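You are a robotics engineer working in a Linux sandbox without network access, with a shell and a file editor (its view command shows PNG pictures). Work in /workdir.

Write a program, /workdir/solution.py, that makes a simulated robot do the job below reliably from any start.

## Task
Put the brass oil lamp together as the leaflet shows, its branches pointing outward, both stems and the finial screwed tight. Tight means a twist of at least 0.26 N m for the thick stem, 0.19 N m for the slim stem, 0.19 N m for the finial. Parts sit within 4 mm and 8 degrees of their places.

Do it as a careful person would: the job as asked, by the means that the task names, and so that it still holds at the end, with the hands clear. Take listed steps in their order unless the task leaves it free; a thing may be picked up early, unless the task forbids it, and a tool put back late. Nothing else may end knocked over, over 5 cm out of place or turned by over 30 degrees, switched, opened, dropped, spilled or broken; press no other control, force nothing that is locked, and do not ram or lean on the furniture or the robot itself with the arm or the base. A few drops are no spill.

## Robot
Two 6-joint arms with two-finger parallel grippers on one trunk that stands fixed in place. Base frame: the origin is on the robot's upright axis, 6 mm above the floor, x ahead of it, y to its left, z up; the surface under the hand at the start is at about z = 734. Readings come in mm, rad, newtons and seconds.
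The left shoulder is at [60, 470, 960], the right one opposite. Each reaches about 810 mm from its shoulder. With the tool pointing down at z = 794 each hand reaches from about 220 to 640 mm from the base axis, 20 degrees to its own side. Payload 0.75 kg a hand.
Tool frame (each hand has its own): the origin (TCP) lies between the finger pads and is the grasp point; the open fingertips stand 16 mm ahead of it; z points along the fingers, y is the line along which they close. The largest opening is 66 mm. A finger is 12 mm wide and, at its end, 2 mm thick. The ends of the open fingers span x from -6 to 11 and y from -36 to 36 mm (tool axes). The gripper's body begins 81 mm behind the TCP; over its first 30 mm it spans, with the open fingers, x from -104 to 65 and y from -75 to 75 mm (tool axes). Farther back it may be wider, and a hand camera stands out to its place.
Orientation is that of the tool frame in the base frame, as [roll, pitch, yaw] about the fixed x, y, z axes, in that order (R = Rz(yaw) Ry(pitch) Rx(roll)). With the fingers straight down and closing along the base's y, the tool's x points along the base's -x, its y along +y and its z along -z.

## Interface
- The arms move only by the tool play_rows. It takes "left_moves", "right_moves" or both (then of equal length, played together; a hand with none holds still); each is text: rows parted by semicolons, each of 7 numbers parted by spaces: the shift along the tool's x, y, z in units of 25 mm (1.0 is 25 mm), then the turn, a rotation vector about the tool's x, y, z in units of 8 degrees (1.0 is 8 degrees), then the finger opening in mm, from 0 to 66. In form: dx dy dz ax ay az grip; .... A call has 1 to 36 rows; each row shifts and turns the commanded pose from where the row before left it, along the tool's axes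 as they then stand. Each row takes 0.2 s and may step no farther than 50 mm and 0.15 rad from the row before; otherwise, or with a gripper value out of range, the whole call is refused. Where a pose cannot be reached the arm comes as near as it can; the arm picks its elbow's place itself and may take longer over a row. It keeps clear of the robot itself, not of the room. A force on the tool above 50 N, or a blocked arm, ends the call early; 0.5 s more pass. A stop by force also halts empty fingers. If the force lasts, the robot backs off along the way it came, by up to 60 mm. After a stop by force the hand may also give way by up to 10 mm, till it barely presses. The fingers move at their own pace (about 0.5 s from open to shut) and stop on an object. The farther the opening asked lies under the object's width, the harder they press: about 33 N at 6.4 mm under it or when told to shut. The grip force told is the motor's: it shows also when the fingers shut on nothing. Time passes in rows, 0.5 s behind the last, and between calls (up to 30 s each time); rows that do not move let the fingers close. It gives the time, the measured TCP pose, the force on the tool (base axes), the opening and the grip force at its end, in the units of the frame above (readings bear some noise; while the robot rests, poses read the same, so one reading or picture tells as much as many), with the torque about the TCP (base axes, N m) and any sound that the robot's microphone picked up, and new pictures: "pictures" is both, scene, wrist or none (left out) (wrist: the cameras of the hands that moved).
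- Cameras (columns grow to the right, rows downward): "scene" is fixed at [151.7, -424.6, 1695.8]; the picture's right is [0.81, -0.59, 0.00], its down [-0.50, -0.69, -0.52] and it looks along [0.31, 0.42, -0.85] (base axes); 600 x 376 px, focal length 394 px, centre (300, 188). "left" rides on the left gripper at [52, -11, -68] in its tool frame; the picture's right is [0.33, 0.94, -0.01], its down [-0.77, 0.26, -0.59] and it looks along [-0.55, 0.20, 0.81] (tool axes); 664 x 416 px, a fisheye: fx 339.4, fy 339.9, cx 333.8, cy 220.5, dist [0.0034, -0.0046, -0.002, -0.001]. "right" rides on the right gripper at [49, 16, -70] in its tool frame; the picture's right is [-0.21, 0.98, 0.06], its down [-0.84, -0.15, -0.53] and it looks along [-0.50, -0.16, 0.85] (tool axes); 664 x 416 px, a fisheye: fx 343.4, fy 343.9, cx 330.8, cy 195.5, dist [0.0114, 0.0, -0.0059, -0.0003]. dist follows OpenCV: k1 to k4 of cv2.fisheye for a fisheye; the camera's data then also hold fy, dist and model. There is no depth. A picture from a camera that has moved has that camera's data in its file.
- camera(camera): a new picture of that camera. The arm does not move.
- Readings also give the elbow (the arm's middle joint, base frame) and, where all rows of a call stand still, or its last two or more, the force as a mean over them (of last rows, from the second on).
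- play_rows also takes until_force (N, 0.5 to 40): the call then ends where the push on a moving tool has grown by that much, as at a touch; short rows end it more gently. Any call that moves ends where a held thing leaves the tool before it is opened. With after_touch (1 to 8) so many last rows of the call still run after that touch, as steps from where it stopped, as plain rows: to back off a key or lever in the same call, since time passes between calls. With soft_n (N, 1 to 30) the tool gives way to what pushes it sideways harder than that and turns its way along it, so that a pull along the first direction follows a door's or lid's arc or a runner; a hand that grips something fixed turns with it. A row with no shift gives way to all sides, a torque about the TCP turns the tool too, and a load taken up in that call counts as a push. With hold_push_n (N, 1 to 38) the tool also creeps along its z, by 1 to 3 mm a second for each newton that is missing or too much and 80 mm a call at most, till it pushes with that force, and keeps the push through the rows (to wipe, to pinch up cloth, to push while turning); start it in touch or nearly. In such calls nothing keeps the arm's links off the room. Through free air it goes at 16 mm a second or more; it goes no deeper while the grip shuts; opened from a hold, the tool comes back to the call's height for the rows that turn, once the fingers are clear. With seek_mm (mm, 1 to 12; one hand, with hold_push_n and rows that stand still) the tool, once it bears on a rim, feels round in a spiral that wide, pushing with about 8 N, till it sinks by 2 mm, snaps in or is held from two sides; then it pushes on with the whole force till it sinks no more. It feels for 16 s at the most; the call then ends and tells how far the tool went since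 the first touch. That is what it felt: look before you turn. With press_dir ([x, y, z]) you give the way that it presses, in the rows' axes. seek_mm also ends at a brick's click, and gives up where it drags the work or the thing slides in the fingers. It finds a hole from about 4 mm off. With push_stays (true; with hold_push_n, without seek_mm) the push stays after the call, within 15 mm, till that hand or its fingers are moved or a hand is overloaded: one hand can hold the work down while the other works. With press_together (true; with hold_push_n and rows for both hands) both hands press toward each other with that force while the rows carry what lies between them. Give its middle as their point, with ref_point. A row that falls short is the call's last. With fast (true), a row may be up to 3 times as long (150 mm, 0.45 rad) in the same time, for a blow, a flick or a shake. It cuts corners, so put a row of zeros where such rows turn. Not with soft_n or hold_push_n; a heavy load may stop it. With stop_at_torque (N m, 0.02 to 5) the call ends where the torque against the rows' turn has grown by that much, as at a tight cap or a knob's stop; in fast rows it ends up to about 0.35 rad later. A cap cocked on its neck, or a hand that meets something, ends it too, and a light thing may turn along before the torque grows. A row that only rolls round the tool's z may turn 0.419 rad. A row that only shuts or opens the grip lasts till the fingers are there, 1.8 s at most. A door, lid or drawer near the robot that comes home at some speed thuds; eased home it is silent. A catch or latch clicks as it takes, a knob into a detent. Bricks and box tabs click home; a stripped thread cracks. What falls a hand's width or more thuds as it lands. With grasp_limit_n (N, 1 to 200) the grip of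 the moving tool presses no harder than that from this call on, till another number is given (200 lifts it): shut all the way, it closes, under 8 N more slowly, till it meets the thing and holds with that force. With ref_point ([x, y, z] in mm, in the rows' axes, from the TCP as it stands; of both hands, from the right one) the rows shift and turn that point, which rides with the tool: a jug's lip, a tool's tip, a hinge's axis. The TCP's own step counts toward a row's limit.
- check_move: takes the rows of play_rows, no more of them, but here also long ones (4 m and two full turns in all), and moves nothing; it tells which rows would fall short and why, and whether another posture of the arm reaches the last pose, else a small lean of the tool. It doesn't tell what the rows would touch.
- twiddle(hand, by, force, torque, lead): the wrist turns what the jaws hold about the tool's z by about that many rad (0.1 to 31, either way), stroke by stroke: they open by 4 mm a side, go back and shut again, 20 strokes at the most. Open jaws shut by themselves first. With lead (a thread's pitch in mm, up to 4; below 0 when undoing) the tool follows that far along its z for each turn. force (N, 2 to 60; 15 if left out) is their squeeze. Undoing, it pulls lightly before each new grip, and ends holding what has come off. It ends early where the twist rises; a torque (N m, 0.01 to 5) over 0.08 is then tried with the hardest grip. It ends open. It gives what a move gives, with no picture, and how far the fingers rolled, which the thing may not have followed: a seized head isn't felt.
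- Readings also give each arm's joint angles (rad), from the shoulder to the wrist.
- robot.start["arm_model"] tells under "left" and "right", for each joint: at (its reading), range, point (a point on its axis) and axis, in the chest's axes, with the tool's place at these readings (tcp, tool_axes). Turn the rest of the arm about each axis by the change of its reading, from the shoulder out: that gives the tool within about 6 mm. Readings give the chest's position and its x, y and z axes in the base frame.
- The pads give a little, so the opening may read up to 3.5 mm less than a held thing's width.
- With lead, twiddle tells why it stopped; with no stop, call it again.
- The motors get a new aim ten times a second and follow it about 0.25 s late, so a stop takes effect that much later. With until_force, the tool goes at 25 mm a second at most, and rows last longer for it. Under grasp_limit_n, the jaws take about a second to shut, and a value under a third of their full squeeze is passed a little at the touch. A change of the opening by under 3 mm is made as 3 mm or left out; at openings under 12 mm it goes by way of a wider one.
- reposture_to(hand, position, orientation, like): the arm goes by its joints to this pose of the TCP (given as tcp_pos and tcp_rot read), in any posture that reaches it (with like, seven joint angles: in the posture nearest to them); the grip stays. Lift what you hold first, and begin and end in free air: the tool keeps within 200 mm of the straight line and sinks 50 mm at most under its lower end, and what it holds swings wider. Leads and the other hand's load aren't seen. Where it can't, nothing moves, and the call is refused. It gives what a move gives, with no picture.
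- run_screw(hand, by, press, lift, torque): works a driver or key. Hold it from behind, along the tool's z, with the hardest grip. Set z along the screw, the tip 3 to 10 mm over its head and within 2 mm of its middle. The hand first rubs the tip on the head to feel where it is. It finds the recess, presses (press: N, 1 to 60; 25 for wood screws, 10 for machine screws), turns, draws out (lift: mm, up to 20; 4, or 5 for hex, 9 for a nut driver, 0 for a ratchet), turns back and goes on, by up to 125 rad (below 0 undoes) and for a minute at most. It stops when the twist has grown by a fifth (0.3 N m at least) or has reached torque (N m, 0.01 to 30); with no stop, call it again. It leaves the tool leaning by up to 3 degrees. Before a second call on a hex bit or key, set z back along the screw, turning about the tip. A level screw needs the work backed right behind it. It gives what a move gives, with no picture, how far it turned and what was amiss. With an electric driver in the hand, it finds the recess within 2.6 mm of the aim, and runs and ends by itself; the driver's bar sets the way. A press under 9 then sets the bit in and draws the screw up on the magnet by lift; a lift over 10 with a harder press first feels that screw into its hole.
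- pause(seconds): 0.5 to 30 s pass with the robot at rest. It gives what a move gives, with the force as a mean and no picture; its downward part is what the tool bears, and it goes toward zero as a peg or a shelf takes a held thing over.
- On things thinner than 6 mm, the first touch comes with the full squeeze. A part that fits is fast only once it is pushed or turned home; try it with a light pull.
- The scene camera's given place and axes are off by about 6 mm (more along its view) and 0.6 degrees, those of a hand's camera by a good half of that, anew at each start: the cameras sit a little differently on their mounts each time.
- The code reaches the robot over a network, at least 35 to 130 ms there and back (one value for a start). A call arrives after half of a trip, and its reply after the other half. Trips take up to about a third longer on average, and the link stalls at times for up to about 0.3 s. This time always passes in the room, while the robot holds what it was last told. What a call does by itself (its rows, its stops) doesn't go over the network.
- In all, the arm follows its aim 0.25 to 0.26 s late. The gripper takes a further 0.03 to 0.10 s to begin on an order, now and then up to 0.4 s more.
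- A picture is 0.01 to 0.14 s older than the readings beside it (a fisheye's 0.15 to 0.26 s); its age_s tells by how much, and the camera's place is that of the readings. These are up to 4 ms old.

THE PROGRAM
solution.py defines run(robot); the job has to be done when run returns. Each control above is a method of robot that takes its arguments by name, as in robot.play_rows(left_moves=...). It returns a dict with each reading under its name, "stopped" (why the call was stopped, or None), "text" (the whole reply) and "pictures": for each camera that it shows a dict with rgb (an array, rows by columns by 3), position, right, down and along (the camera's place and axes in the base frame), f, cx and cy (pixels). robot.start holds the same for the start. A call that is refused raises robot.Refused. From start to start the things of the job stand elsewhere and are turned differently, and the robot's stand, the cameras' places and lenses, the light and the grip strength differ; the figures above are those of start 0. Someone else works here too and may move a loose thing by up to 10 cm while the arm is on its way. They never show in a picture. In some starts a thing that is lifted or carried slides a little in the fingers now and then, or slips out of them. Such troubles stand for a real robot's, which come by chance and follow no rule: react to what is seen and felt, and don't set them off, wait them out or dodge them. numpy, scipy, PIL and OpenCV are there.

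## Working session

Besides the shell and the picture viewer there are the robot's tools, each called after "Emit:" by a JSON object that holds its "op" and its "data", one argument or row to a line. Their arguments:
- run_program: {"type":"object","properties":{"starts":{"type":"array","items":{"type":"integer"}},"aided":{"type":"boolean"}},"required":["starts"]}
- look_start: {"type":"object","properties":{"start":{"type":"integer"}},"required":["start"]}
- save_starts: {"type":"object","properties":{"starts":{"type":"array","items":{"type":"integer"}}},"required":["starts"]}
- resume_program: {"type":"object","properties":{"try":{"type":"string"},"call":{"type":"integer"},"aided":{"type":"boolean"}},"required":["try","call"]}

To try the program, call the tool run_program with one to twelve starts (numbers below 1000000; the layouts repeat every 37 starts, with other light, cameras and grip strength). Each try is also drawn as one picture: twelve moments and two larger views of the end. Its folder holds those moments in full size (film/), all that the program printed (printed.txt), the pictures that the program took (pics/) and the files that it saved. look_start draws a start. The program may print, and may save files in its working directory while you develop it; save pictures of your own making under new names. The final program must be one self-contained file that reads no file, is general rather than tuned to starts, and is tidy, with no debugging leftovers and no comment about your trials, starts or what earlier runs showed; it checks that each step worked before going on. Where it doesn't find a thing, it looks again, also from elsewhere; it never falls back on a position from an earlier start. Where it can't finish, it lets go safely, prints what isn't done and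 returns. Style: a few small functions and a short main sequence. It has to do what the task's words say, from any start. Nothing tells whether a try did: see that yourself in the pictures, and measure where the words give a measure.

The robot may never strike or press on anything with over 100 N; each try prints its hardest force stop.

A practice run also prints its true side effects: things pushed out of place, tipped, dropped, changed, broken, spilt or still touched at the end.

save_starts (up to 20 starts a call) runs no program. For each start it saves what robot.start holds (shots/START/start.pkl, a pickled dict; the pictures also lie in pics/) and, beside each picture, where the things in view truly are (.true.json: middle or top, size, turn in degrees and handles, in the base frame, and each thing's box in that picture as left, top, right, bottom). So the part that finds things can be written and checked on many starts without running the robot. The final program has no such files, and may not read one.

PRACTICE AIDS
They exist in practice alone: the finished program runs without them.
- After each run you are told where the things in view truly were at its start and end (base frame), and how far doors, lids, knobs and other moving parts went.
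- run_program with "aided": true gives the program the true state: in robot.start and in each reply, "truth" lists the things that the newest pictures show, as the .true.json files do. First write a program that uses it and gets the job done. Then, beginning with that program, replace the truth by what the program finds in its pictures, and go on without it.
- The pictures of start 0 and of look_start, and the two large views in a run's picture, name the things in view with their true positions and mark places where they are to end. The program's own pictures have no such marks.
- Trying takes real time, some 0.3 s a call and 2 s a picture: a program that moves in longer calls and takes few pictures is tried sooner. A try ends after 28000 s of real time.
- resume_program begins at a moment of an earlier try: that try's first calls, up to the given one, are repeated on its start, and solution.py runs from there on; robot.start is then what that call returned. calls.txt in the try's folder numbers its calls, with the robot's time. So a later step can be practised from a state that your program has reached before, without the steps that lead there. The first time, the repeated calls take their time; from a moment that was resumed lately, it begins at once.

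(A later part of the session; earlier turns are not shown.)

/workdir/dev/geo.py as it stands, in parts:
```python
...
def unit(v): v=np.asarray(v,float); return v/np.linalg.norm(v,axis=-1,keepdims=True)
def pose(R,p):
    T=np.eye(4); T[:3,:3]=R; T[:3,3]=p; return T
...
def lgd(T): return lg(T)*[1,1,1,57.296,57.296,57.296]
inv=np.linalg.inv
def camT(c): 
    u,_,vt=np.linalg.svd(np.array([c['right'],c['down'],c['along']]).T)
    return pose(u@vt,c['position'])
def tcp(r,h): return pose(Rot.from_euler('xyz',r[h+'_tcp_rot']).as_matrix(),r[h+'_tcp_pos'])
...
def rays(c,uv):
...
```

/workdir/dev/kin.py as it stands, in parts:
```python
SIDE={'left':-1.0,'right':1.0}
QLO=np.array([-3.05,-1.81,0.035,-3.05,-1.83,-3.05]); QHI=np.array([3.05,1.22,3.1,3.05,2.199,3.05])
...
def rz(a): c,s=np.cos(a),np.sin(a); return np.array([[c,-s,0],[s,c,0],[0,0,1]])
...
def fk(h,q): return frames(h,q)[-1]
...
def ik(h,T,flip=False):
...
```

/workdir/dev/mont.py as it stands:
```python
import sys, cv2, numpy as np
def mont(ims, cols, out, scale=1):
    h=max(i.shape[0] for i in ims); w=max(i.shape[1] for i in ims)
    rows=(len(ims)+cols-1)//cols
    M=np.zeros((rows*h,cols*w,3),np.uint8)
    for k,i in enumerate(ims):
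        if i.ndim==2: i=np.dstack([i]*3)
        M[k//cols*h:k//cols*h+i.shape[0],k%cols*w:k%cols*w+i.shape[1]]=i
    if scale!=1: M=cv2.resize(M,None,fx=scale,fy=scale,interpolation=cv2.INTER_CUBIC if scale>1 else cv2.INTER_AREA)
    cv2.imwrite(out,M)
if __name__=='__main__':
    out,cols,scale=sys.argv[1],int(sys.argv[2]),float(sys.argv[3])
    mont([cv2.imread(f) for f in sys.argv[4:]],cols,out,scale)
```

```bash
cd /workdir; cat > dev/base1.py <<'E'
class B:
    def __init__(s,robot):
        s.r=robot; s.last=robot.start; s.log=[('start',{},robot.start,None)]
        s.mount={h:inv(tcp(s.last,h))@camT(robot.start['pictures'][h]) for h in SIDE}
        s.cmd={}; s.grip={h:66 for h in SIDE}
        for h in SIDE:
            p=np.array(s.last[h+'_tcp_pos'])+[0,-SIDE[h]*60,0]
            r=s.call('reposture_to',hand=h,position=list(p),orientation=[np.pi,0,np.pi])
            s.cmd[h]=ik(h,pose(np.diag([-1.,1,-1]),p))
            print(p,r[h+'_tcp_pos'],r[h+'_tcp_rot'],r['clock'])
    def call(s,name,**k):
        r=getattr(s.r,name)(**k); s.log.append((name,k,r,{h:q.copy() for h,q in s.cmd.items()}))
        if 'left_tcp_pos' in r: s.last=r
        if r['stopped']: print('STOP',r['stopped'])
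        return r
    def go(s,goal,still=3,**k):
        n=max(int(np.ceil(max(np.abs(goal[h]-s.cmd[h])[:3].sum()/0.06,np.abs(goal[h]-s.cmd[h]).sum()/0.14,1e-6))) for h in goal)
        rows={}
        for h in goal:
            Ts=[fk(h,s.cmd[h]+(goal[h]-s.cmd[h])*min(i,n)/n) for i in range(n+1+still)]
            rows[h]=[' '.join('%.5f'%v for v in [*(lgd(inv(a)@b)/[25,25,25,8,8,8]),s.grip[h]]) for a,b in zip(Ts,Ts[1:])]
            s.cmd[h]=np.array(goal[h])
        for i in range(0,n+still,36):
            r=s.call('play_rows',**{h+'_moves':';'.join(rows[h][i:i+36]) for h in goal},**(k if i+36>=n+still else {}))
        return r
    def save(s): pickle.dump(s.log,open('log.pkl','wb'))
def lookat(at,d,dist,roll):
    z=unit(d); x=unit(np.cross([1,0,0.3],z)); y=np.cross(z,x)
    return pose(np.array([x,y,z]).T@rz(roll),np.array(at)-dist*z)
E
cat dev/geo.py dev/kin.py dev/base1.py > solution.py; cat >> solution.py <<'E'
def run(robot):
    b=B(robot); rng=np.random.default_rng(0)
    try:
        print(b.call('check_move',left_moves='0 0 0 0 0 0 66; -20 0 0 0 0 0 66')['text'])
        for i in range(36):
            goal={}
            for h in SIDE:
                while True:
                    at=np.array([480,380 if h=='left' else -250,750])+rng.uniform(-1,1,3)*[110,110,0]
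                    T=lookat(at,[*rng.uniform(-1,1,2),-1],rng.uniform(190,380),rng.uniform(-3.1,3.1))@inv(b.mount[h])
                    q=ik(h,T)
                    if q is None or (q<QLO+.1).any() or (q>QHI-.1).any() or q[4]<.3 or q[2]<.5 or abs(q[3])>1.5: continue
                    if T[2,3]<850 or -SIDE[h]*T[1,3]<170 or T[2,2]>-.3 or (T[:3,3]-200*T[:3,2])[0]<250 or -SIDE[h]*(T[:3,3]-200*T[:3,2])[1]<170: continue
                    if min(fk(h,b.cmd[h]+(q-b.cmd[h])*t)[2,3] for t in np.linspace(0,1,9))<840: continue
                    break
                goal[h]=q
            b.go(goal,pictures='wrist')
        q0={h:ik(h,pose(np.diag([-1.,1,-1]),[420,-SIDE[h]*200,900])) for h in SIDE}
        b.go(q0,pictures='both')
        b.call('pause',seconds=5); b.call('pause',seconds=10)
        for j in range(6):
            for d in [.01,.02,.03,.04,.045,.05,.04,.03,.02,.01,0,-.01,-.02,-.03,-.035,-.04,0]:
                b.go({h:q0[h]+np.eye(6)[j]*d for h in SIDE},still=1)
    finally: b.save()
E
```

```text
(no output)
```

Emit:
{"op": "run_program", "data": {
  "starts": [0],
  "aided": true
}}

```text
start 0: the program ran to its end; ended at 466 s after 168 calls; force stops 0; side effects: none; picture: runs/005_start0/film.png
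truly, at the start (base frame, mm): lamp foot middle [482.0, 23.0, 766.0], turned -68.0 degrees; drip dish middle [561.0, 451.0, 757.0], turned 36.0 degrees; lamp hub middle [417.0, 498.0, 759.0], turned -95.0 degrees; spouted oil dish middle [569.0, 333.0, 757.0], turned -70.0 degrees; lamp branch middle [359.0, -287.0, 752.0], turned 5.0 degrees; oil cup middle [357.0, -231.0, 763.0], turned -176.0 degrees; lamp branch middle [484.0, -286.0, 753.0], turned -79.0 degrees; oil cup middle [448.0, -210.0, 763.0], turned 23.0 degrees; lamp branch middle [498.0, -422.0, 741.0], turned 178.0 degrees; oil cup middle [522.0, -144.0, 763.0], turned 25.0 degrees; lamp branch middle [584.0, -301.0, 753.0], turned 83.0 degrees; oil cup middle [587.0, -180.0, 763.0], turned -43.0 degrees; thick stem middle [298.0, 405.0, 765.0], turned 165.0 degrees; slim stem middle [439.0, 349.0, 760.0], turned 37.0 degrees; finial middle [397.0, 276.0, 758.0], turned -60.0 degrees; stem board middle [439.0, 381.0, 746.0], turned -92.0 degrees
truly, at the end (base frame, mm): lamp foot middle [482.0, 23.0, 766.0], turned -68.0 degrees; drip dish middle [561.0, 451.0, 757.0], turned 36.0 degrees; lamp hub middle [417.0, 498.0, 759.0], turned -95.0 degrees; spouted oil dish middle [569.0, 333.0, 757.0], turned -70.0 degrees; lamp branch middle [359.0, -287.0, 752.0], turned 5.0 degrees; oil cup middle [357.0, -231.0, 763.0], turned -176.0 degrees; lamp branch middle [484.0, -286.0, 753.0], turned -79.0 degrees; oil cup middle [448.0, -210.0, 763.0], turned 23.0 degrees; lamp branch middle [498.0, -422.0, 741.0], turned 178.0 degrees; oil cup middle [522.0, -144.0, 763.0], turned 25.0 degrees; lamp branch middle [584.0, -301.0, 753.0], turned 83.0 degrees; oil cup middle [587.0, -180.0, 763.0],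 turned -43.0 degrees; thick stem middle [298.0, 405.0, 765.0], turned 165.0 degrees; slim stem middle [439.0, 349.0, 760.0], turned 37.0 degrees; finial middle [397.0, 276.0, 758.0], turned -60.0 degrees; branch board middle [498.0, -249.0, 755.0], turned -85.0 degrees
[ 404.4  268.8 1000.6] [404.1, 267.9, 989.5] [3.124, -0.03, -3.133] 1.0
[ 338.5 -157.2 1028.5] [338.9, -155.1, 1016.7] [-3.118, -0.023, 3.138] 2.0
left hand would fall short: row 2 (row 2: the arm is stretched; short by 326.0 mm and 0.0 rad; no clear posture reaches the last pose from here)
```

```bash
cd /workdir; ls runs
```

```text
002_start1
004_start0
005_start0
```

```bash
cd /workdir; cat > tmp/a.py <<'E'
import sys,json; sys.path.insert(0,'dev')
from geo import *
exec(open('dev/kin.py').read())
np.set_printoptions(precision=1)
L=pickle.load(open('runs/005_start0/log.pkl','rb'))
h='left'
def Q(r,h):
    q=ik(h,tcp(r,h)); return q
prev=None
for i,(n,k,r,c) in enumerate(L):
    if n=='play_rows' and k.get('pictures') and i<30 or n=='pause':
        print(i,n,r['clock'],c[h],(Q(r,h)-c[h])*1000,None if prev is None else np.sign(c[h]-prev)); prev=c[h]
S=L[-102:]; q0=L[-103][3][h]
for j in range(6):
    print('joint',j)
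    print(np.array([(c[h]-q0)[j]*1000 for n,k,r,c in S[j*17:j*17+17]]))
    print(np.array([(Q(r,h)-q0)[j]*1000 for n,k,r,c in S[j*17:j*17+17]]))
    print(np.array([(Q(r,'right')-L[-103][3]['right'])[j]*1000 for n,k,r,c in S[j*17:j*17+17]]))
    print('  ',(Q(S[j*17+16][2],h)-q0)*1000)
E
python3 tmp/a.py
```

```text
4 play_rows 9.5 [-0.   0.2  2.1  1.4  0.5  1.4] [ -0.2  10.1   5.8  11.4   4.1 -11.2] None
6 play_rows 20.6 [ 0.4 -0.2  2.4  0.   0.3  1.4] [-5.5 17.6  4.1  7.7  1.8 -3.8] [ 1. -1.  1. -1. -1. -1.]
8 play_rows 31.2 [-0.4  0.5  1.5  0.6  1.5 -0.6] [ 3.8  3.2 17.7 -4.  -9.8  1.4] [-1.  1. -1.  1.  1. -1.]
9 play_rows 39.0 [-0.2  0.4  1.5  0.2  1.3 -2.1] [-3.2 29.4 15.1 -0.7  5.3  1.8] [ 1. -1. -1. -1. -1. -1.]
11 play_rows 48.7 [0.2 0.1 2.1 0.9 0.5 0.4] [-4.8 22.7  3.9 -8.1  0.1  3.6] [ 1. -1.  1.  1. -1.  1.]
12 play_rows 53.7 [ 0.4  0.1  1.9 -0.2  1.1  1. ] [-3.5 11.6  7.   1.4  1.1 -5. ] [ 1.  1. -1. -1.  1.  1.]
13 play_rows 60.5 [-0.2  0.5  1.8  0.3  1.5 -0.9] [ 5.8  8.7  9.5 -3.1 -4.4 10.5] [-1.  1. -1.  1.  1. -1.]
14 play_rows 66.9 [ 0.5  0.6  1.3 -0.1  1.8 -0.1] [-4.9  8.6 13.7  0.9 -3.8 -1.6] [ 1.  1. -1. -1.  1.  1.]
15 play_rows 74.5 [-0.   0.2  1.7  0.4  0.9  1.7] [ 2.2 28.4  2.6 -3.5  4.2 -5.3] [-1. -1.  1.  1. -1.  1.]
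17 play_rows 87.2 [ 0.9  0.2  2.  -1.1  0.6 -2.8] [-2.2 12.4 -0.9 -1.1  3.2 12.2] [ 1.  1.  1. -1. -1. -1.]
19 play_rows 101.1 [-0.6  0.3  2.1  1.4  1.   1.3] [  7.7   6.    2.7  -7.7 -10.6  -4.7] [-1.  1.  1.  1.  1.  1.]
21 play_rows 112.7 [-0.1  0.1  1.6  0.4  1.5 -0.1] [ 1.1 24.8 18.5 -3.  -8.9 12.2] [ 1. -1. -1. -1.  1. -1.]
22 play_rows 119.7 [ 0.3 -0.4  2.3 -0.   1.3 -0.1] [-2.2 14.   4.3  1.6 -4.1  0.4] [ 1. -1.  1. -1. -1.  1.]
24 play_rows 132.4 [ 0.5  0.3  1.9 -0.4  1.3 -0.2] [-4.   7.9 12.5  2.5 -5.3  9.2] [ 1.  1. -1. -1.  1. -1.]
25 play_rows 139.2 [ 0.1  0.3  2.   0.6  1.1 -0.1] [ 4.  31.1 -2.  -3.6 -3.8  0.5] [-1. -1.  1.  1. -1.  1.]
26 play_rows 145.8 [-0.5  0.2  1.9  0.8  0.9  2.5] [ 4.3 22.  19.8 -1.4 -4.4 -7.7] [-1. -1. -1.  1. -1.  1.]
28 play_rows 158.4 [ 0.1  0.2  1.7 -0.4  1.4 -1.6] [ 0.5 27.3  8.1  4.8  2.7 16. ] [ 1. -1. -1. -1.  1. -1.]
65 pause 356.3 [ 0.6  0.4  1.6 -0.   1.2  0.6] [-6.4  9.4 14.2  6.7 -4.4  1.5] [ 1.  1. -1.  1. -1.  1.]
66 pause 366.8 [ 0.6  0.4  1.6 -0.   1.2  0.6] [-6.5  9.6 13.8  6.7 -4.3  1.4] [0. 0. 0. 0. 0. 0.]
joint 0
[ 10.  20.  30.  40.  45.  50.  40.  30.  20.  10.   0. -10. -20. -30. -35. -40.   0.]
[  7.5  15.   25.3  35.3  39.8  46.6  43.   32.7  22.1  12.6   2.6  -7.5 -17.2 -27.1 -30.9 -34.9  -2.8]
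[  3.7  13.3  25.   34.6  35.4  42.6  43.   33.2  20.1  11.6   3.2 -10.6 -19.2 -26.7 -31.3 -37.4  -4.7]
   [-2.8 10.8  7.9 -1.8  0.1  1.4]
joint 1
[ 10.  20.  30.  40.  45.  50.  40.  30.  20.  10.   0. -10. -20. -30. -35. -40.   0.]
[ 18.9  26.6  38.3  46.7  52.   58.   58.   57.7  54.8  40.1  28.6  22.2   8.9   1.7  -5.7 -10.4   8.5]
[19.4 28.1 34.2 44.6 57.  57.7 57.7 57.8 48.7 41.3 30.5 23.1  9.1  4.3  0.2 -9.7  8.5]
   [-4.2  8.5  7.1  0.1 -4.5 -0.6]
joint 2
[ 10.  20.  30.  40.  45.  50.  40.  30.  20.  10.   0. -10. -20. -30. -35. -40.   0.]
[ 13.6  22.6  32.1  40.2  50.3  55.6  51.5  44.7  29.8  25.   14.4   2.7  -8.7 -18.8 -21.9 -29.2   0.8]
[  9.   17.5  30.6  41.1  44.2  48.9  47.7  37.5  31.3  19.5  11.3   2.4 -11.9 -20.5 -23.  -27.5  -1.7]
   [-3.7 10.8  0.8 -0.7  0.1  0.2]
joint 3
[ 10.  20.  30.  40.  45.  50.  40.  30.  20.  10.   0. -10. -20. -30. -35. -40.   0.]
[  7.3  15.1  27.5  36.8  45.   45.   36.8  29.9  22.    8.6   1.7  -6.8 -16.1 -25.3 -31.6 -41.8  -6. ]
[  8.5  22.8  27.4  42.8  45.6  49.6  49.1  35.   21.3  21.3  10.5  -1.5 -12.6 -23.9 -26.3 -36.9   2.4]
   [-3.6 11.3  5.6 -6.  -1.5 -2. ]
joint 4
[ 10.  20.  30.  40.  45.  50.  40.  30.  20.  10.   0. -10. -20. -30. -35. -40.   0.]
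[  5.9  10.7  19.   33.7  41.3  41.3  36.6  28.6  16.6  13.9  -0.1 -12.9 -14.6 -21.4 -35.9 -35.9  -3.2]
[ 12.2  22.9  30.9  39.5  39.9  45.9  40.6  34.8  26.5   9.9   1.2  -4.2 -18.8 -24.  -33.9 -42.3   2.5]
   [-3.5 12.2  7.3  1.6 -3.2 -0.6]
joint 5
[ 10.  20.  30.  40.  45.  50.  40.  30.  20.  10.   0. -10. -20. -30. -35. -40.   0.]
[  2.3  15.1  22.3  34.9  38.3  38.3  38.3  37.1  26.3  17.9   6.5  -3.7 -13.7 -24.  -24.  -33.6  -4.7]
[  2.8  13.9  20.2  35.7  35.7  35.7  35.7  37.3  20.4  13.5   8.7  -5.7 -14.  -17.9 -35.5 -33.9 -13.9]
   [-3.6 12.4  6.9  1.6 -8.  -4.7]
```

```bash
cd /workdir; cat > tmp/a.py <<'E'
import sys,json; sys.path.insert(0,'dev')
from geo import *
from mont import mont
L=pickle.load(open('runs/005_start0/log.pkl','rb'))
P=[r['pictures'][h]['rgb'][...,::-1] for h in ('left','right') for n,k,r,c in L[1:] if h in r.get('pictures',{})]
print(len(P))
mont(P[:10]+P[37:47],4,'tmp/m.png',0.7)
E
python3 tmp/a.py
```

```text
74
```

View /workdir/tmp/m.png

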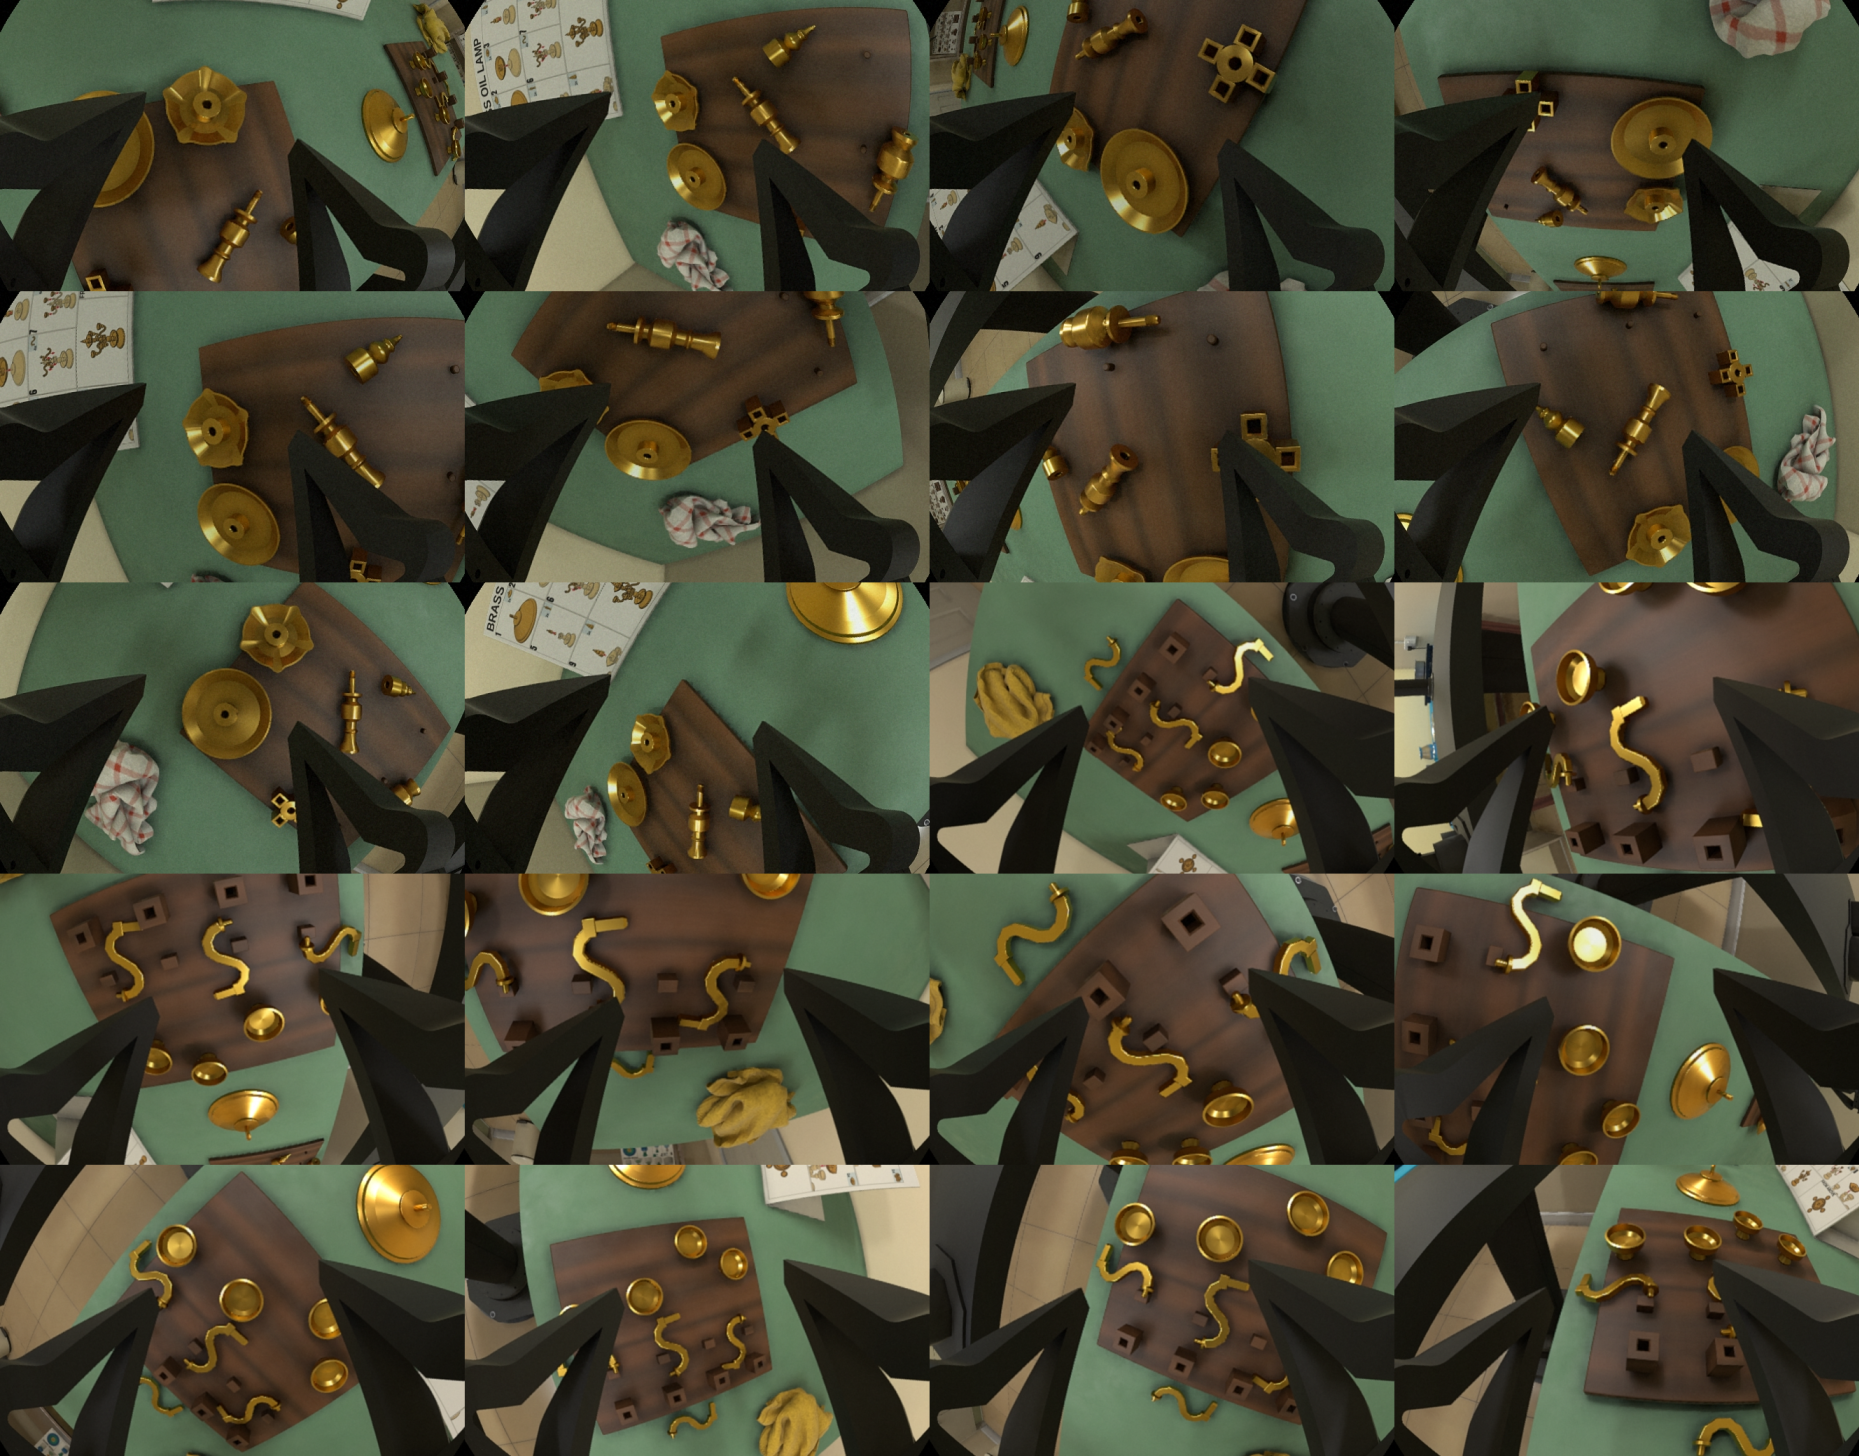

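```bash
cd /workdir; cat > dev/cal0.py <<'E'
import sys,json; sys.path.insert(0,'dev')
from geo import *
from mont import mont
from scipy import ndimage as ndi
from scipy.optimize import least_squares
exec(open('dev/kin.py').read())
def load(run):
    L=pickle.load(open(run+'/log.pkl','rb')); V=[]
    for h in ('left','right'):
        prev=None
        for n,k,r,c in L[1:]:
            if h in r.get('pictures',{}):
                p=r['pictures'][h]; q=ik(h,tcp(r,h))
                V.append(dict(h=h,c=p,T=camT(p),tool=tcp(r,h),q=q,dq=q-prev if prev is not None else q*0,cmd=c[h])); prev=q
    return V
def samp(im,uv): 
    return np.stack([ndi.map_coordinates(im[...,k],[uv[...,1],uv[...,0]],order=1,mode='nearest') for k in range(im.shape[2])],-1)
def edges(v,free):
    im=cv2.GaussianBlur(v['c']['rgb'].astype(np.float32),(0,0),1.0)
    g=(im[...,1]-im[...,0])/(im[...,1]+im[...,0]+10)
    m=(g>0.07).astype(np.uint8); m=cv2.morphologyEx(m,cv2.MORPH_OPEN,np.ones((5,5)))
    P=np.concatenate([c[:,0] for c in cv2.findContours(m,cv2.RETR_LIST,cv2.CHAIN_APPROX_NONE)[0] if len(c)>80])[::3]
    P=P[free[P[:,1],P[:,0]]]
    s=cv2.GaussianBlur(m.astype(np.float32),(0,0),3); gy,gx=np.gradient(s)
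    N=-unit(np.c_[gx[P[:,1],P[:,0]],gy[P[:,1],P[:,0]]]+1e-9)
    t=np.arange(-4,6.01,.25); C=samp(im,P[:,None]+t[:,None]*N[:,None])
    G=(C[...,1]-C[...,0])/(C[...,1]+C[...,0]+10); D=C[...,1]-C[...,0]
    ok=(G[:,0]>.09)&(G[:,-1]<-.02)&(C[:,-1].sum(-1)>40)
    d=-(D[:,2:]-D[:,:-2]); w=np.maximum(d-d.max(1,keepdims=True)*.6,0); x=(w*t[1:-1]).sum(1)/(w.sum(1)+1e-9)
    o=C[:,-1]; brass=(o[:,1]-o[:,2])/(o[:,1]+o[:,2]+10)>.33
    return (P+x[:,None]*N)[ok],brass[ok]
def prep(V):
    for h in ('left','right'):
        st=np.array([v['c']['rgb'].max(-1) for v in V if v['h']==h])
        free=ndi.binary_erosion(np.percentile(st,80,axis=0)>75,iterations=6)
        for v in V:
            if v['h']==h: v['uv'],v['brass']=edges(v,free); v['ray']=rays(v['c'],v['uv']+.5); v['free']=free
def top(V,key,out):
    im=np.zeros((1000,1900,3),np.uint8)
    for v in V:
        T=v[key]; d=v['ray']@T[:3,:3].T; P=T[:3,3]+d*((740-T[2,3])/d[:,2:])
        for p in P[d[:,2]<0]:
            if 100<p[0]<1100 and abs(p[1])<950: im[int(1099-p[0]),int(949-p[1])]=(0,255,255) if v['h']=='left' else (255,160,60)
    cv2.imwrite(out,im)
if __name__=='__main__':
    V=load(sys.argv[1]); prep(V); top(V,'T','tmp/m.png'); pickle.dump(V,open('tmp/V.pkl','wb'))
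E
python3 dev/cal0.py runs/005_start0
```

```text
(no output)
```

View /workdir/tmp/m.png

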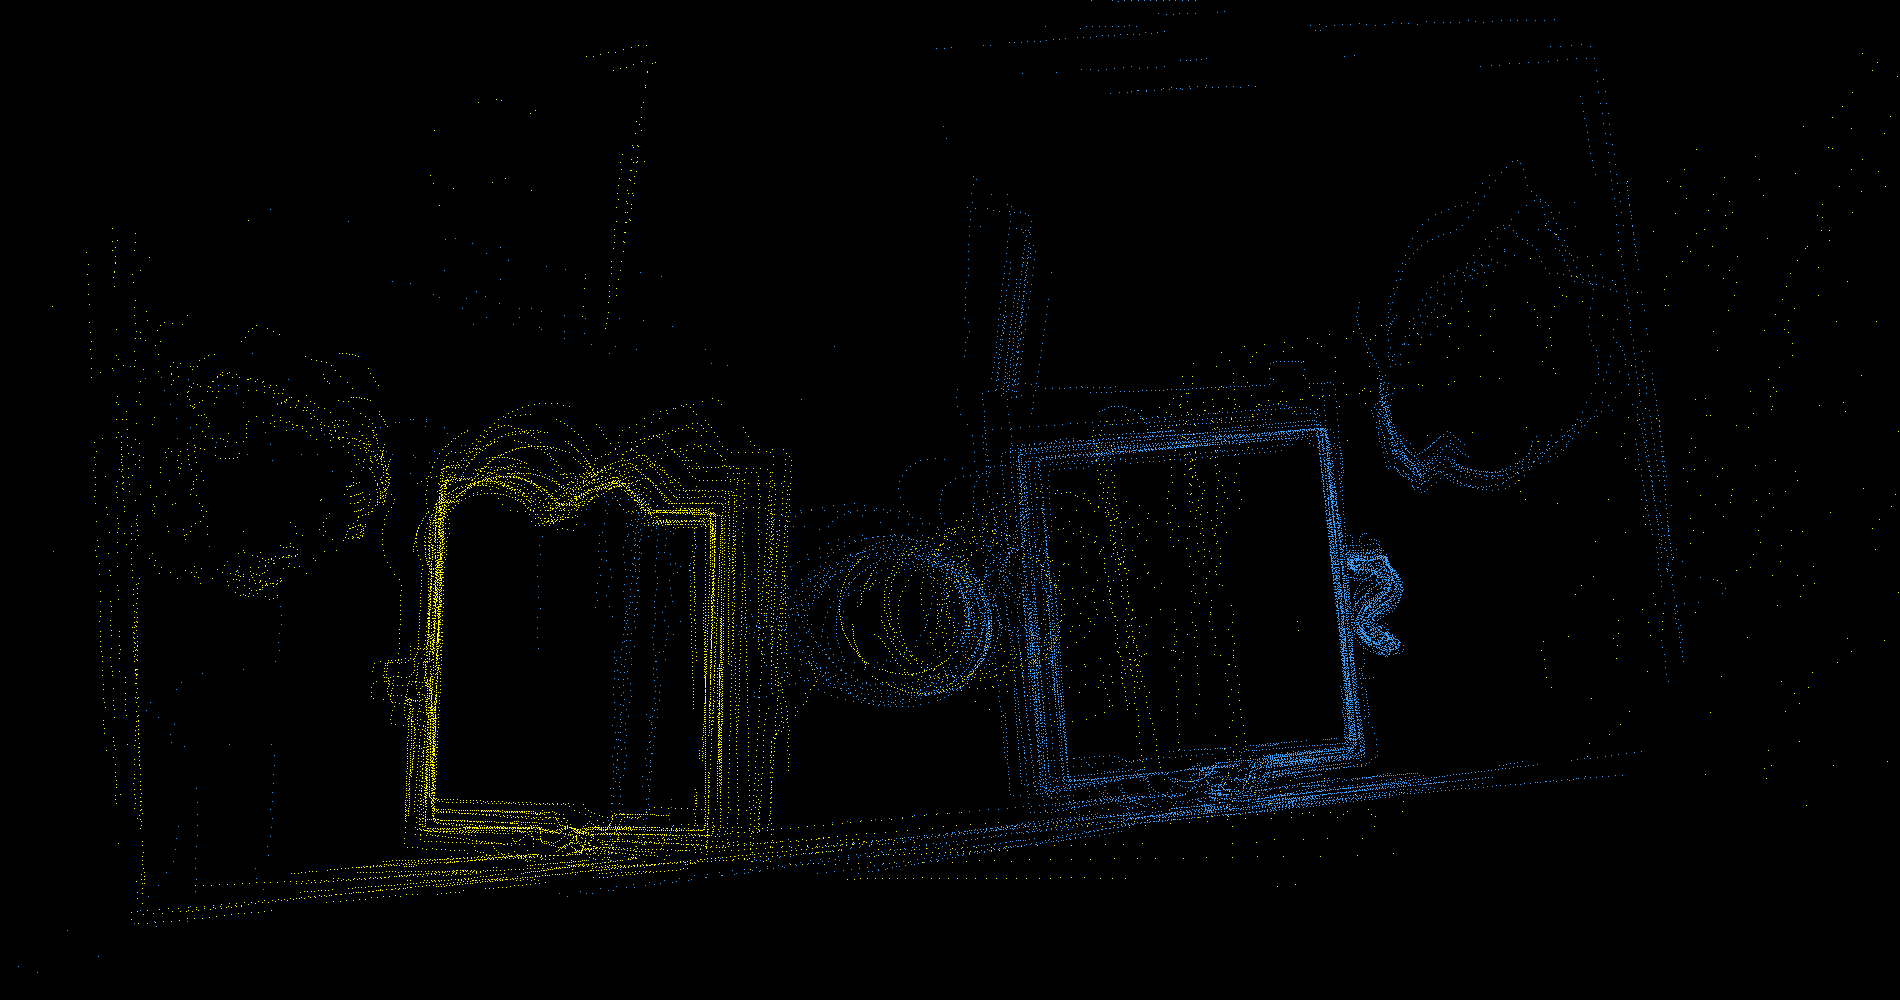

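```bash
cd /workdir; cat > dev/cal1.py <<'E'
from cal0 import *
V=pickle.load(open('tmp/V.pkl','rb'))
for v in V: v['ray']=rays(v['c'],v['uv']+float(sys.argv[1]))[~v['brass']]
Z=734.
def segs(W,C):
    S=[]
    for k in range(3):
        x,y,a=W[3*k:3*k+3]; sx,sy=W[9:11] if k<2 else W[11:13]
        R=rz(a)[:2,:2]; cs=np.array([[1,-1],[1,1],[-1,1],[-1,-1],[1,-1]])*[sx/2,sy/2]@R.T+[x,y]
        for i in range(4):
            n=(cs[i]+cs[i+1])/2-[x,y]; z=Z if k==2 or (C[:2]-cs[i])@n>0 else Z+W[13]
            S.append([[*cs[i],z],[*cs[i+1],z]])
    return np.array(S)
def normals(W,T):
    S=app(inv(T),segs(W,T[:3,3])); return unit(np.cross(S[:,0],S[:,1])),unit(S)
def assoc(v,W,T):
    N,S=normals(W,T); d=v['ray']@N.T
    ins=(v['ray']@np.cross(N,S[:,0]).T>0.01)&(v['ray']@np.cross(S[:,1],N).T>0.01)
    d=np.where(ins,np.abs(d),9); j=d.argmin(1); return j,d.min(1)<1
def camera(v,A,d): return fk(v['h'],v['q']+A[:6]+d)@inv(v['tool'])@v['T']@ex(A[6:])
W=np.array([439,381,np.radians(-2),498,-249,np.radians(5),620,40,np.radians(5),314,283,760,1500,13.])
W0=W.copy(); sW=np.array([.3,.3,.01,.3,.3,.01,100,100,.1,1,1,100,100,1])
A={h:np.zeros(12) for h in SIDE}; sA=np.r_[[.05]*6,[3]*3,[.006]*3]
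D=np.zeros((len(V),6))
for it,(sig,sd) in enumerate([(25,1e-4)]*4+[(12,1e-4)]*4+[(8,.002)]*3+[(4,.005)]*4+[(2,.01)]*4+[(1,.02)]*4+[(.6,.02)]*3):
    n=14+24+6*len(V); H=np.zeros((n,n)); g=np.zeros(n); rs=[]
    x=np.r_[W-W0,A['left'],A['right'],D.ravel()]; s=np.r_[sW,sA,sA,[sd]*D.size]
    H+=np.diag(1/s**2); g+=x/s**2
    for i,v in enumerate(V):
        a=A[v['h']]; j,ok=assoc(v,W,camera(v,a,D[i]))
        f=lambda p:normals(p[:14],camera(v,p[14:26],p[26:]))[0]*340
        p=np.r_[W,a,D[i]]; N=f(p); r=(v['ray']*N[j]).sum(1)
        J=np.array([(v['ray']*((f(p+e)-N)/1e-5)[j]).sum(1) for e in np.eye(32)*1e-5]).T
        w=ok/(1+(r/sig)**2)**2/max(sig,1)**2*.5
        idx=np.r_[:14,np.arange(12)+14+12*(v['h']=='right'),np.arange(6)+38+6*i]
        H[np.ix_(idx,idx)]+=J.T@(J*w[:,None]); g[idx]+=J.T@(w*r); rs+=list(r[ok]); v['H']=(J.T@(J*w[:,None]))[26:,26:]
        v['n']=(np.abs(r[ok])<1).sum()
    dx=-np.linalg.solve(H,g); W+=dx[:14]; A['left']+=dx[14:26]; A['right']+=dx[26:38]; D+=dx[38:].reshape(-1,6)
    if it%4==3: print(it,sig,np.median(np.abs(rs)),np.mean(np.abs(rs)<1))
print(W)
np.set_printoptions(precision=1)
for h in SIDE: print(h,A[h][:6]*1000,A[h][6:9],A[h][9:]*1000)
for i,v in enumerate(V):
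    v['Tt']=camera(v,A[v['h']],D[i]); v['D']=D[i]
    if i<20 or 37<=i<57: print(v['h'][0],v['n'],v['q'],np.sign(v['dq']).astype(int),D[i]*1000,np.sqrt(np.diag(inv(v['H']+np.eye(6)/.02**2))).round(3)*1000)
pickle.dump((V,A,W),open('tmp/V2.pkl','wb'))
E
time PYTHONPATH=dev python3 dev/cal1.py 0
```

```text
Traceback (most recent call last):
  File "/workdir/dev/cal1.py", line 1, in <module>
    from cal0 import *
  File "/workdir/dev/cal0.py", line 2, in <module>
    from geo import *
  File "/workdir/dev/geo.py", line 1, in <module>
    import numpy as np, pickle, cv2
ModuleNotFoundError: No module named 'cv2'

real	0m0.138s
user	0m0.168s
sys	0m0.008s
```

```bash
cd /workdir; time python3 dev/cal1.py 0
```

```text
3 25 1.129123766785078 0.45223029045643154
7 12 0.8114744831917307 0.5842277181521232
11 4 0.5178944338106461 0.7395271671505599
15 2 0.2607168332226202 0.8325038880248834
19 1 0.17790551647817665 0.8540403255066604
23 0.6 0.13483104598100226 0.8559581195252164
[ 439.28  381.42   -0.04  498.19 -249.4     0.09  668.87   75.6     0.09  311.63  279.86  793.36 1579.34   11.61]
left [ 20.2 -14.   18.8 -48.2 -34.3  22.8] [-1.7  3.2  4.7] [5.2 0.8 0.5]
right [ 16.8   0.1   8.8 -34.7 -24.1  35.4] [-0.2  0.9  9.1] [2.4 4.5 3.3]
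l 181 [-0.   0.2  2.1  1.4  0.5  1.4] [0 0 0 0 0 0] [  0.6  -1.7   2.    9.5  -2.  -11.9] [ 2.  3.  4. 10.  2. 11.]
l 249 [ 0.4 -0.2  2.4  0.1  0.3  1.4] [ 1 -1  1 -1 -1 -1] [ 5.4 -3.1 -6.  -7.   5.5 12. ] [ 3.  3.  6. 11.  7. 12.]
l 140 [-0.4  0.5  1.6  0.6  1.5 -0.6] [-1  1 -1  1  1 -1] [-8.2 -0.5  4.2 -3.8 -2.4 -9.2] [2. 6. 9. 2. 6. 5.]
l 271 [-0.3  0.5  1.5  0.2  1.3 -2.1] [ 1 -1 -1 -1 -1 -1] [-4.3 -0.3 -5.6 -6.3  3.1 -3. ] [2. 5. 9. 2. 6. 2.]
l 164 [0.2 0.1 2.1 0.9 0.5 0.4] [ 1 -1  1  1 -1  1] [ 2.2  0.6 -1.5  1.  -2.  -1.8] [ 7.  4.  8. 11. 13. 12.]
l 221 [ 0.4  0.1  1.9 -0.2  1.1  1. ] [ 1  1 -1 -1  1  1] [ 7.8 -2.8  1.4 -1.9 -2.3 12.1] [2. 3. 4. 2. 3. 3.]
l 195 [-0.2  0.5  1.8  0.3  1.5 -0.9] [-1  1 -1  1  1 -1] [-2.3  1.   3.1 -1.2 -7.1 -3.4] [3. 3. 5. 3. 4. 5.]
l 273 [ 0.5  0.6  1.4 -0.1  1.8 -0.1] [ 1  1 -1 -1  1  1] [ 2.1  2.  -0.5  4.9 -4.5  5.8] [1. 3. 4. 1. 3. 2.]
l 193 [-0.   0.2  1.7  0.4  0.9  1.6] [-1 -1  1  1 -1  1] [ 0.9 -4.7  9.3  0.4 -8.2 -3.2] [3. 5. 8. 5. 5. 5.]
l 59 [ 0.9  0.2  2.  -1.1  0.6 -2.8] [ 1 -1  1 -1 -1 -1] [19.4  0.6 -9.1  6.1 16.3  6.8] [ 5. 15. 11. 13.  5. 13.]
l 218 [-0.6  0.3  2.1  1.3  1.   1.3] [-1  1  1  1  1  1] [-17.   -7.4   4.9  -5.3   8.8 -13.2] [2. 4. 5. 5. 2. 8.]
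l 208 [-0.1  0.2  1.6  0.4  1.5 -0.1] [ 1 -1 -1 -1  1 -1] [-6.4 -2.7  7.   2.  -5.1 -7.8] [2. 5. 7. 1. 5. 3.]
l 320 [ 0.3 -0.4  2.3 -0.   1.2 -0.1] [ 1 -1  1 -1 -1  1] [ 4.9 -4.1 -5.4  2.1  2.7  6.5] [3. 3. 3. 1. 3. 3.]
l 152 [ 0.5  0.3  1.9 -0.4  1.3 -0.1] [ 1  1 -1 -1  1 -1] [ 7.8  3.7 -4.8  3.9  0.8 10.5] [2. 3. 5. 3. 5. 3.]
l 203 [ 0.1  0.3  2.   0.6  1.1 -0.1] [-1 -1  1  1 -1  1] [-4.3  0.3  1.7  4.2 -3.3 -9.2] [1. 3. 6. 2. 6. 3.]
l 274 [-0.5  0.2  1.9  0.8  0.9  2.5] [-1 -1 -1  1 -1  1] [-9.6  0.2 -4.3 -3.5  5.4 -6.3] [2. 4. 5. 4. 2. 5.]
l 196 [ 0.1  0.2  1.7 -0.4  1.4 -1.5] [ 1 -1 -1 -1  1 -1] [10.2 -0.3 -1.2 -3.5  5.1 14.3] [3. 6. 8. 2. 5. 3.]
l 313 [-0.5  0.7  1.5  0.8  1.8  0. ] [-1  1 -1  1  1  1] [-12.2   2.1   2.1  -9.6  -0.6 -15.8] [1. 3. 4. 1. 2. 3.]
l 218 [ 0.5  0.   2.4 -0.5  0.9  0.3] [ 1 -1  1 -1 -1  1] [14.7  0.5 -4.2  2.2  5.4 16.9] [2. 1. 3. 3. 3. 4.]
l 216 [-0.5  0.5  1.7  1.   1.1  1.6] [-1  1 -1  1  1  1] [-13.3  -7.    8.5  -0.7   1.4 -18.8] [1. 4. 5. 3. 2. 5.]
r 286 [ 0.5 -0.1  2.  -0.2  1.3 -0.4] [0 0 0 0 0 0] [ 7.2  3.7 -2.7 -4.1  0.7 14.8] [2. 2. 4. 1. 3. 2.]
r 196 [0.1 1.  0.8 0.7 1.7 1.9] [-1  1 -1  1  1  1] [ 0.1 -4.3  6.1 -4.5  0.1 -8.7] [ 4.  6. 12.  3.  6.  5.]
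r 300 [ 0.3  0.5  1.3  0.1  1.5 -1.5] [ 1 -1  1 -1 -1 -1] [ 1.3 -2.7  1.8 -1.1  0.6  3.1] [1. 4. 6. 1. 5. 1.]
r 220 [ 0.5  0.5  1.5 -0.2  0.9  1.8] [ 1  1  1 -1 -1  1] [ 0.5  1.  -2.7 -6.5  5.9  9.3] [1. 2. 4. 2. 3. 3.]
r 184 [ 0.3  0.4  1.8  0.   1.1 -0.9] [-1 -1  1  1  1 -1] [ 1.1 -0.9  2.4  0.1 -5.8  4.6] [2. 3. 7. 3. 8. 5.]
r 249 [ 0.3  0.5  1.5  0.5  1.5 -0.5] [-1  1 -1  1  1  1] [ 1.2 -1.3 -0.5  0.8 -4.  -0.7] [2. 3. 4. 2. 3. 3.]
r 226 [0.6 0.5 1.2 0.3 1.6 1. ] [ 1  1 -1 -1  1  1] [-4.3 -1.1  0.8  0.4 -0.  -4.4] [ 3.  5. 10.  3.  8.  3.]
r 337 [ 0.5 -0.1  2.   0.4  0.5  1.7] [-1 -1  1  1 -1  1] [-0.2  2.7 -2.5 -5.  -2.2  2.6] [3. 2. 3. 7. 3. 7.]
r 270 [0.3 0.5 1.3 0.4 1.6 1.3] [-1  1 -1  1  1 -1] [-2.  -0.8  2.5  0.2 -2.1 -3.1] [3. 4. 7. 2. 5. 3.]
r 260 [-0.3  0.5  2.   1.   1.5  0.3] [-1  1  1  1 -1 -1] [ -5.5   0.   -2.4   2.6   2.2 -12.1] [2. 4. 3. 2. 2. 6.]
r 186 [ 0.2  0.7  1.1  0.2  1.5 -2.7] [ 1  1 -1 -1 -1 -1] [-0.6  2.8 -5.7  0.4  6.8  0. ] [1. 4. 8. 2. 5. 1.]
r 214 [0.2 0.5 1.5 0.2 0.8 2.5] [-1 -1  1  1 -1  1] [ 0.2 -1.2  1.3 -4.5  0.8  4.5] [1. 3. 4. 2. 4. 3.]
r 322 [0.1 0.1 2.1 0.9 0.6 2.2] [-1 -1  1  1 -1 -1] [  2.9   1.1   1.    9.2  -3.6 -10.1] [1. 3. 5. 7. 4. 8.]
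r 235 [ 0.6  0.4  1.7 -0.3  1.  -2.7] [ 1  1 -1 -1  1 -1] [-1.6  3.4 -5.1 -0.2  7.4  5.1] [4. 3. 6. 6. 4. 5.]
r 298 [ 0.3  0.4  1.8  0.3  1.4 -0.4] [-1  1  1  1  1  1] [ 1.4  3.3 -7.2  2.2  2.2  3.7] [3. 3. 5. 2. 5. 3.]
r 273 [-0.2  0.4  2.3  1.5  1.2 -0.5] [-1 -1  1  1 -1 -1] [  4.2  -0.2  -1.1  14.9  -0.7 -17.7] [2. 3. 2. 2. 3. 6.]
r 178 [ 0.6  0.7  1.  -0.2  1.2  2.7] [ 1  1 -1 -1  1  1] [-4.2  0.4 -0.2 -0.4  6.2  1.3] [2. 6. 9. 3. 6. 4.]
r 141 [0.4 0.3 2.1 0.9 0.5 0.2] [-1 -1  1  1 -1 -1] [ 1.4  2.6 -6.7  3.9 -0.3 -3.9] [ 4.  1.  3. 11.  4. 12.]
r 222 [ 0.1  0.4  1.5  0.3  1.3 -1.1] [-1  1 -1 -1  1 -1] [ 3.1 -6.9  6.4 -1.9 -4.7  4.4] [2. 3. 4. 2. 3. 4.]
r 218 [ 0.3  0.5  1.5  0.   1.1 -1.5] [ 1  1  1 -1 -1 -1] [ 1.2 -3.8  5.1 -3.5 -3.2  6.3] [2. 2. 3. 2. 3. 4.]
real	0m13.544s
user	0m13.362s
sys	0m0.270s
```

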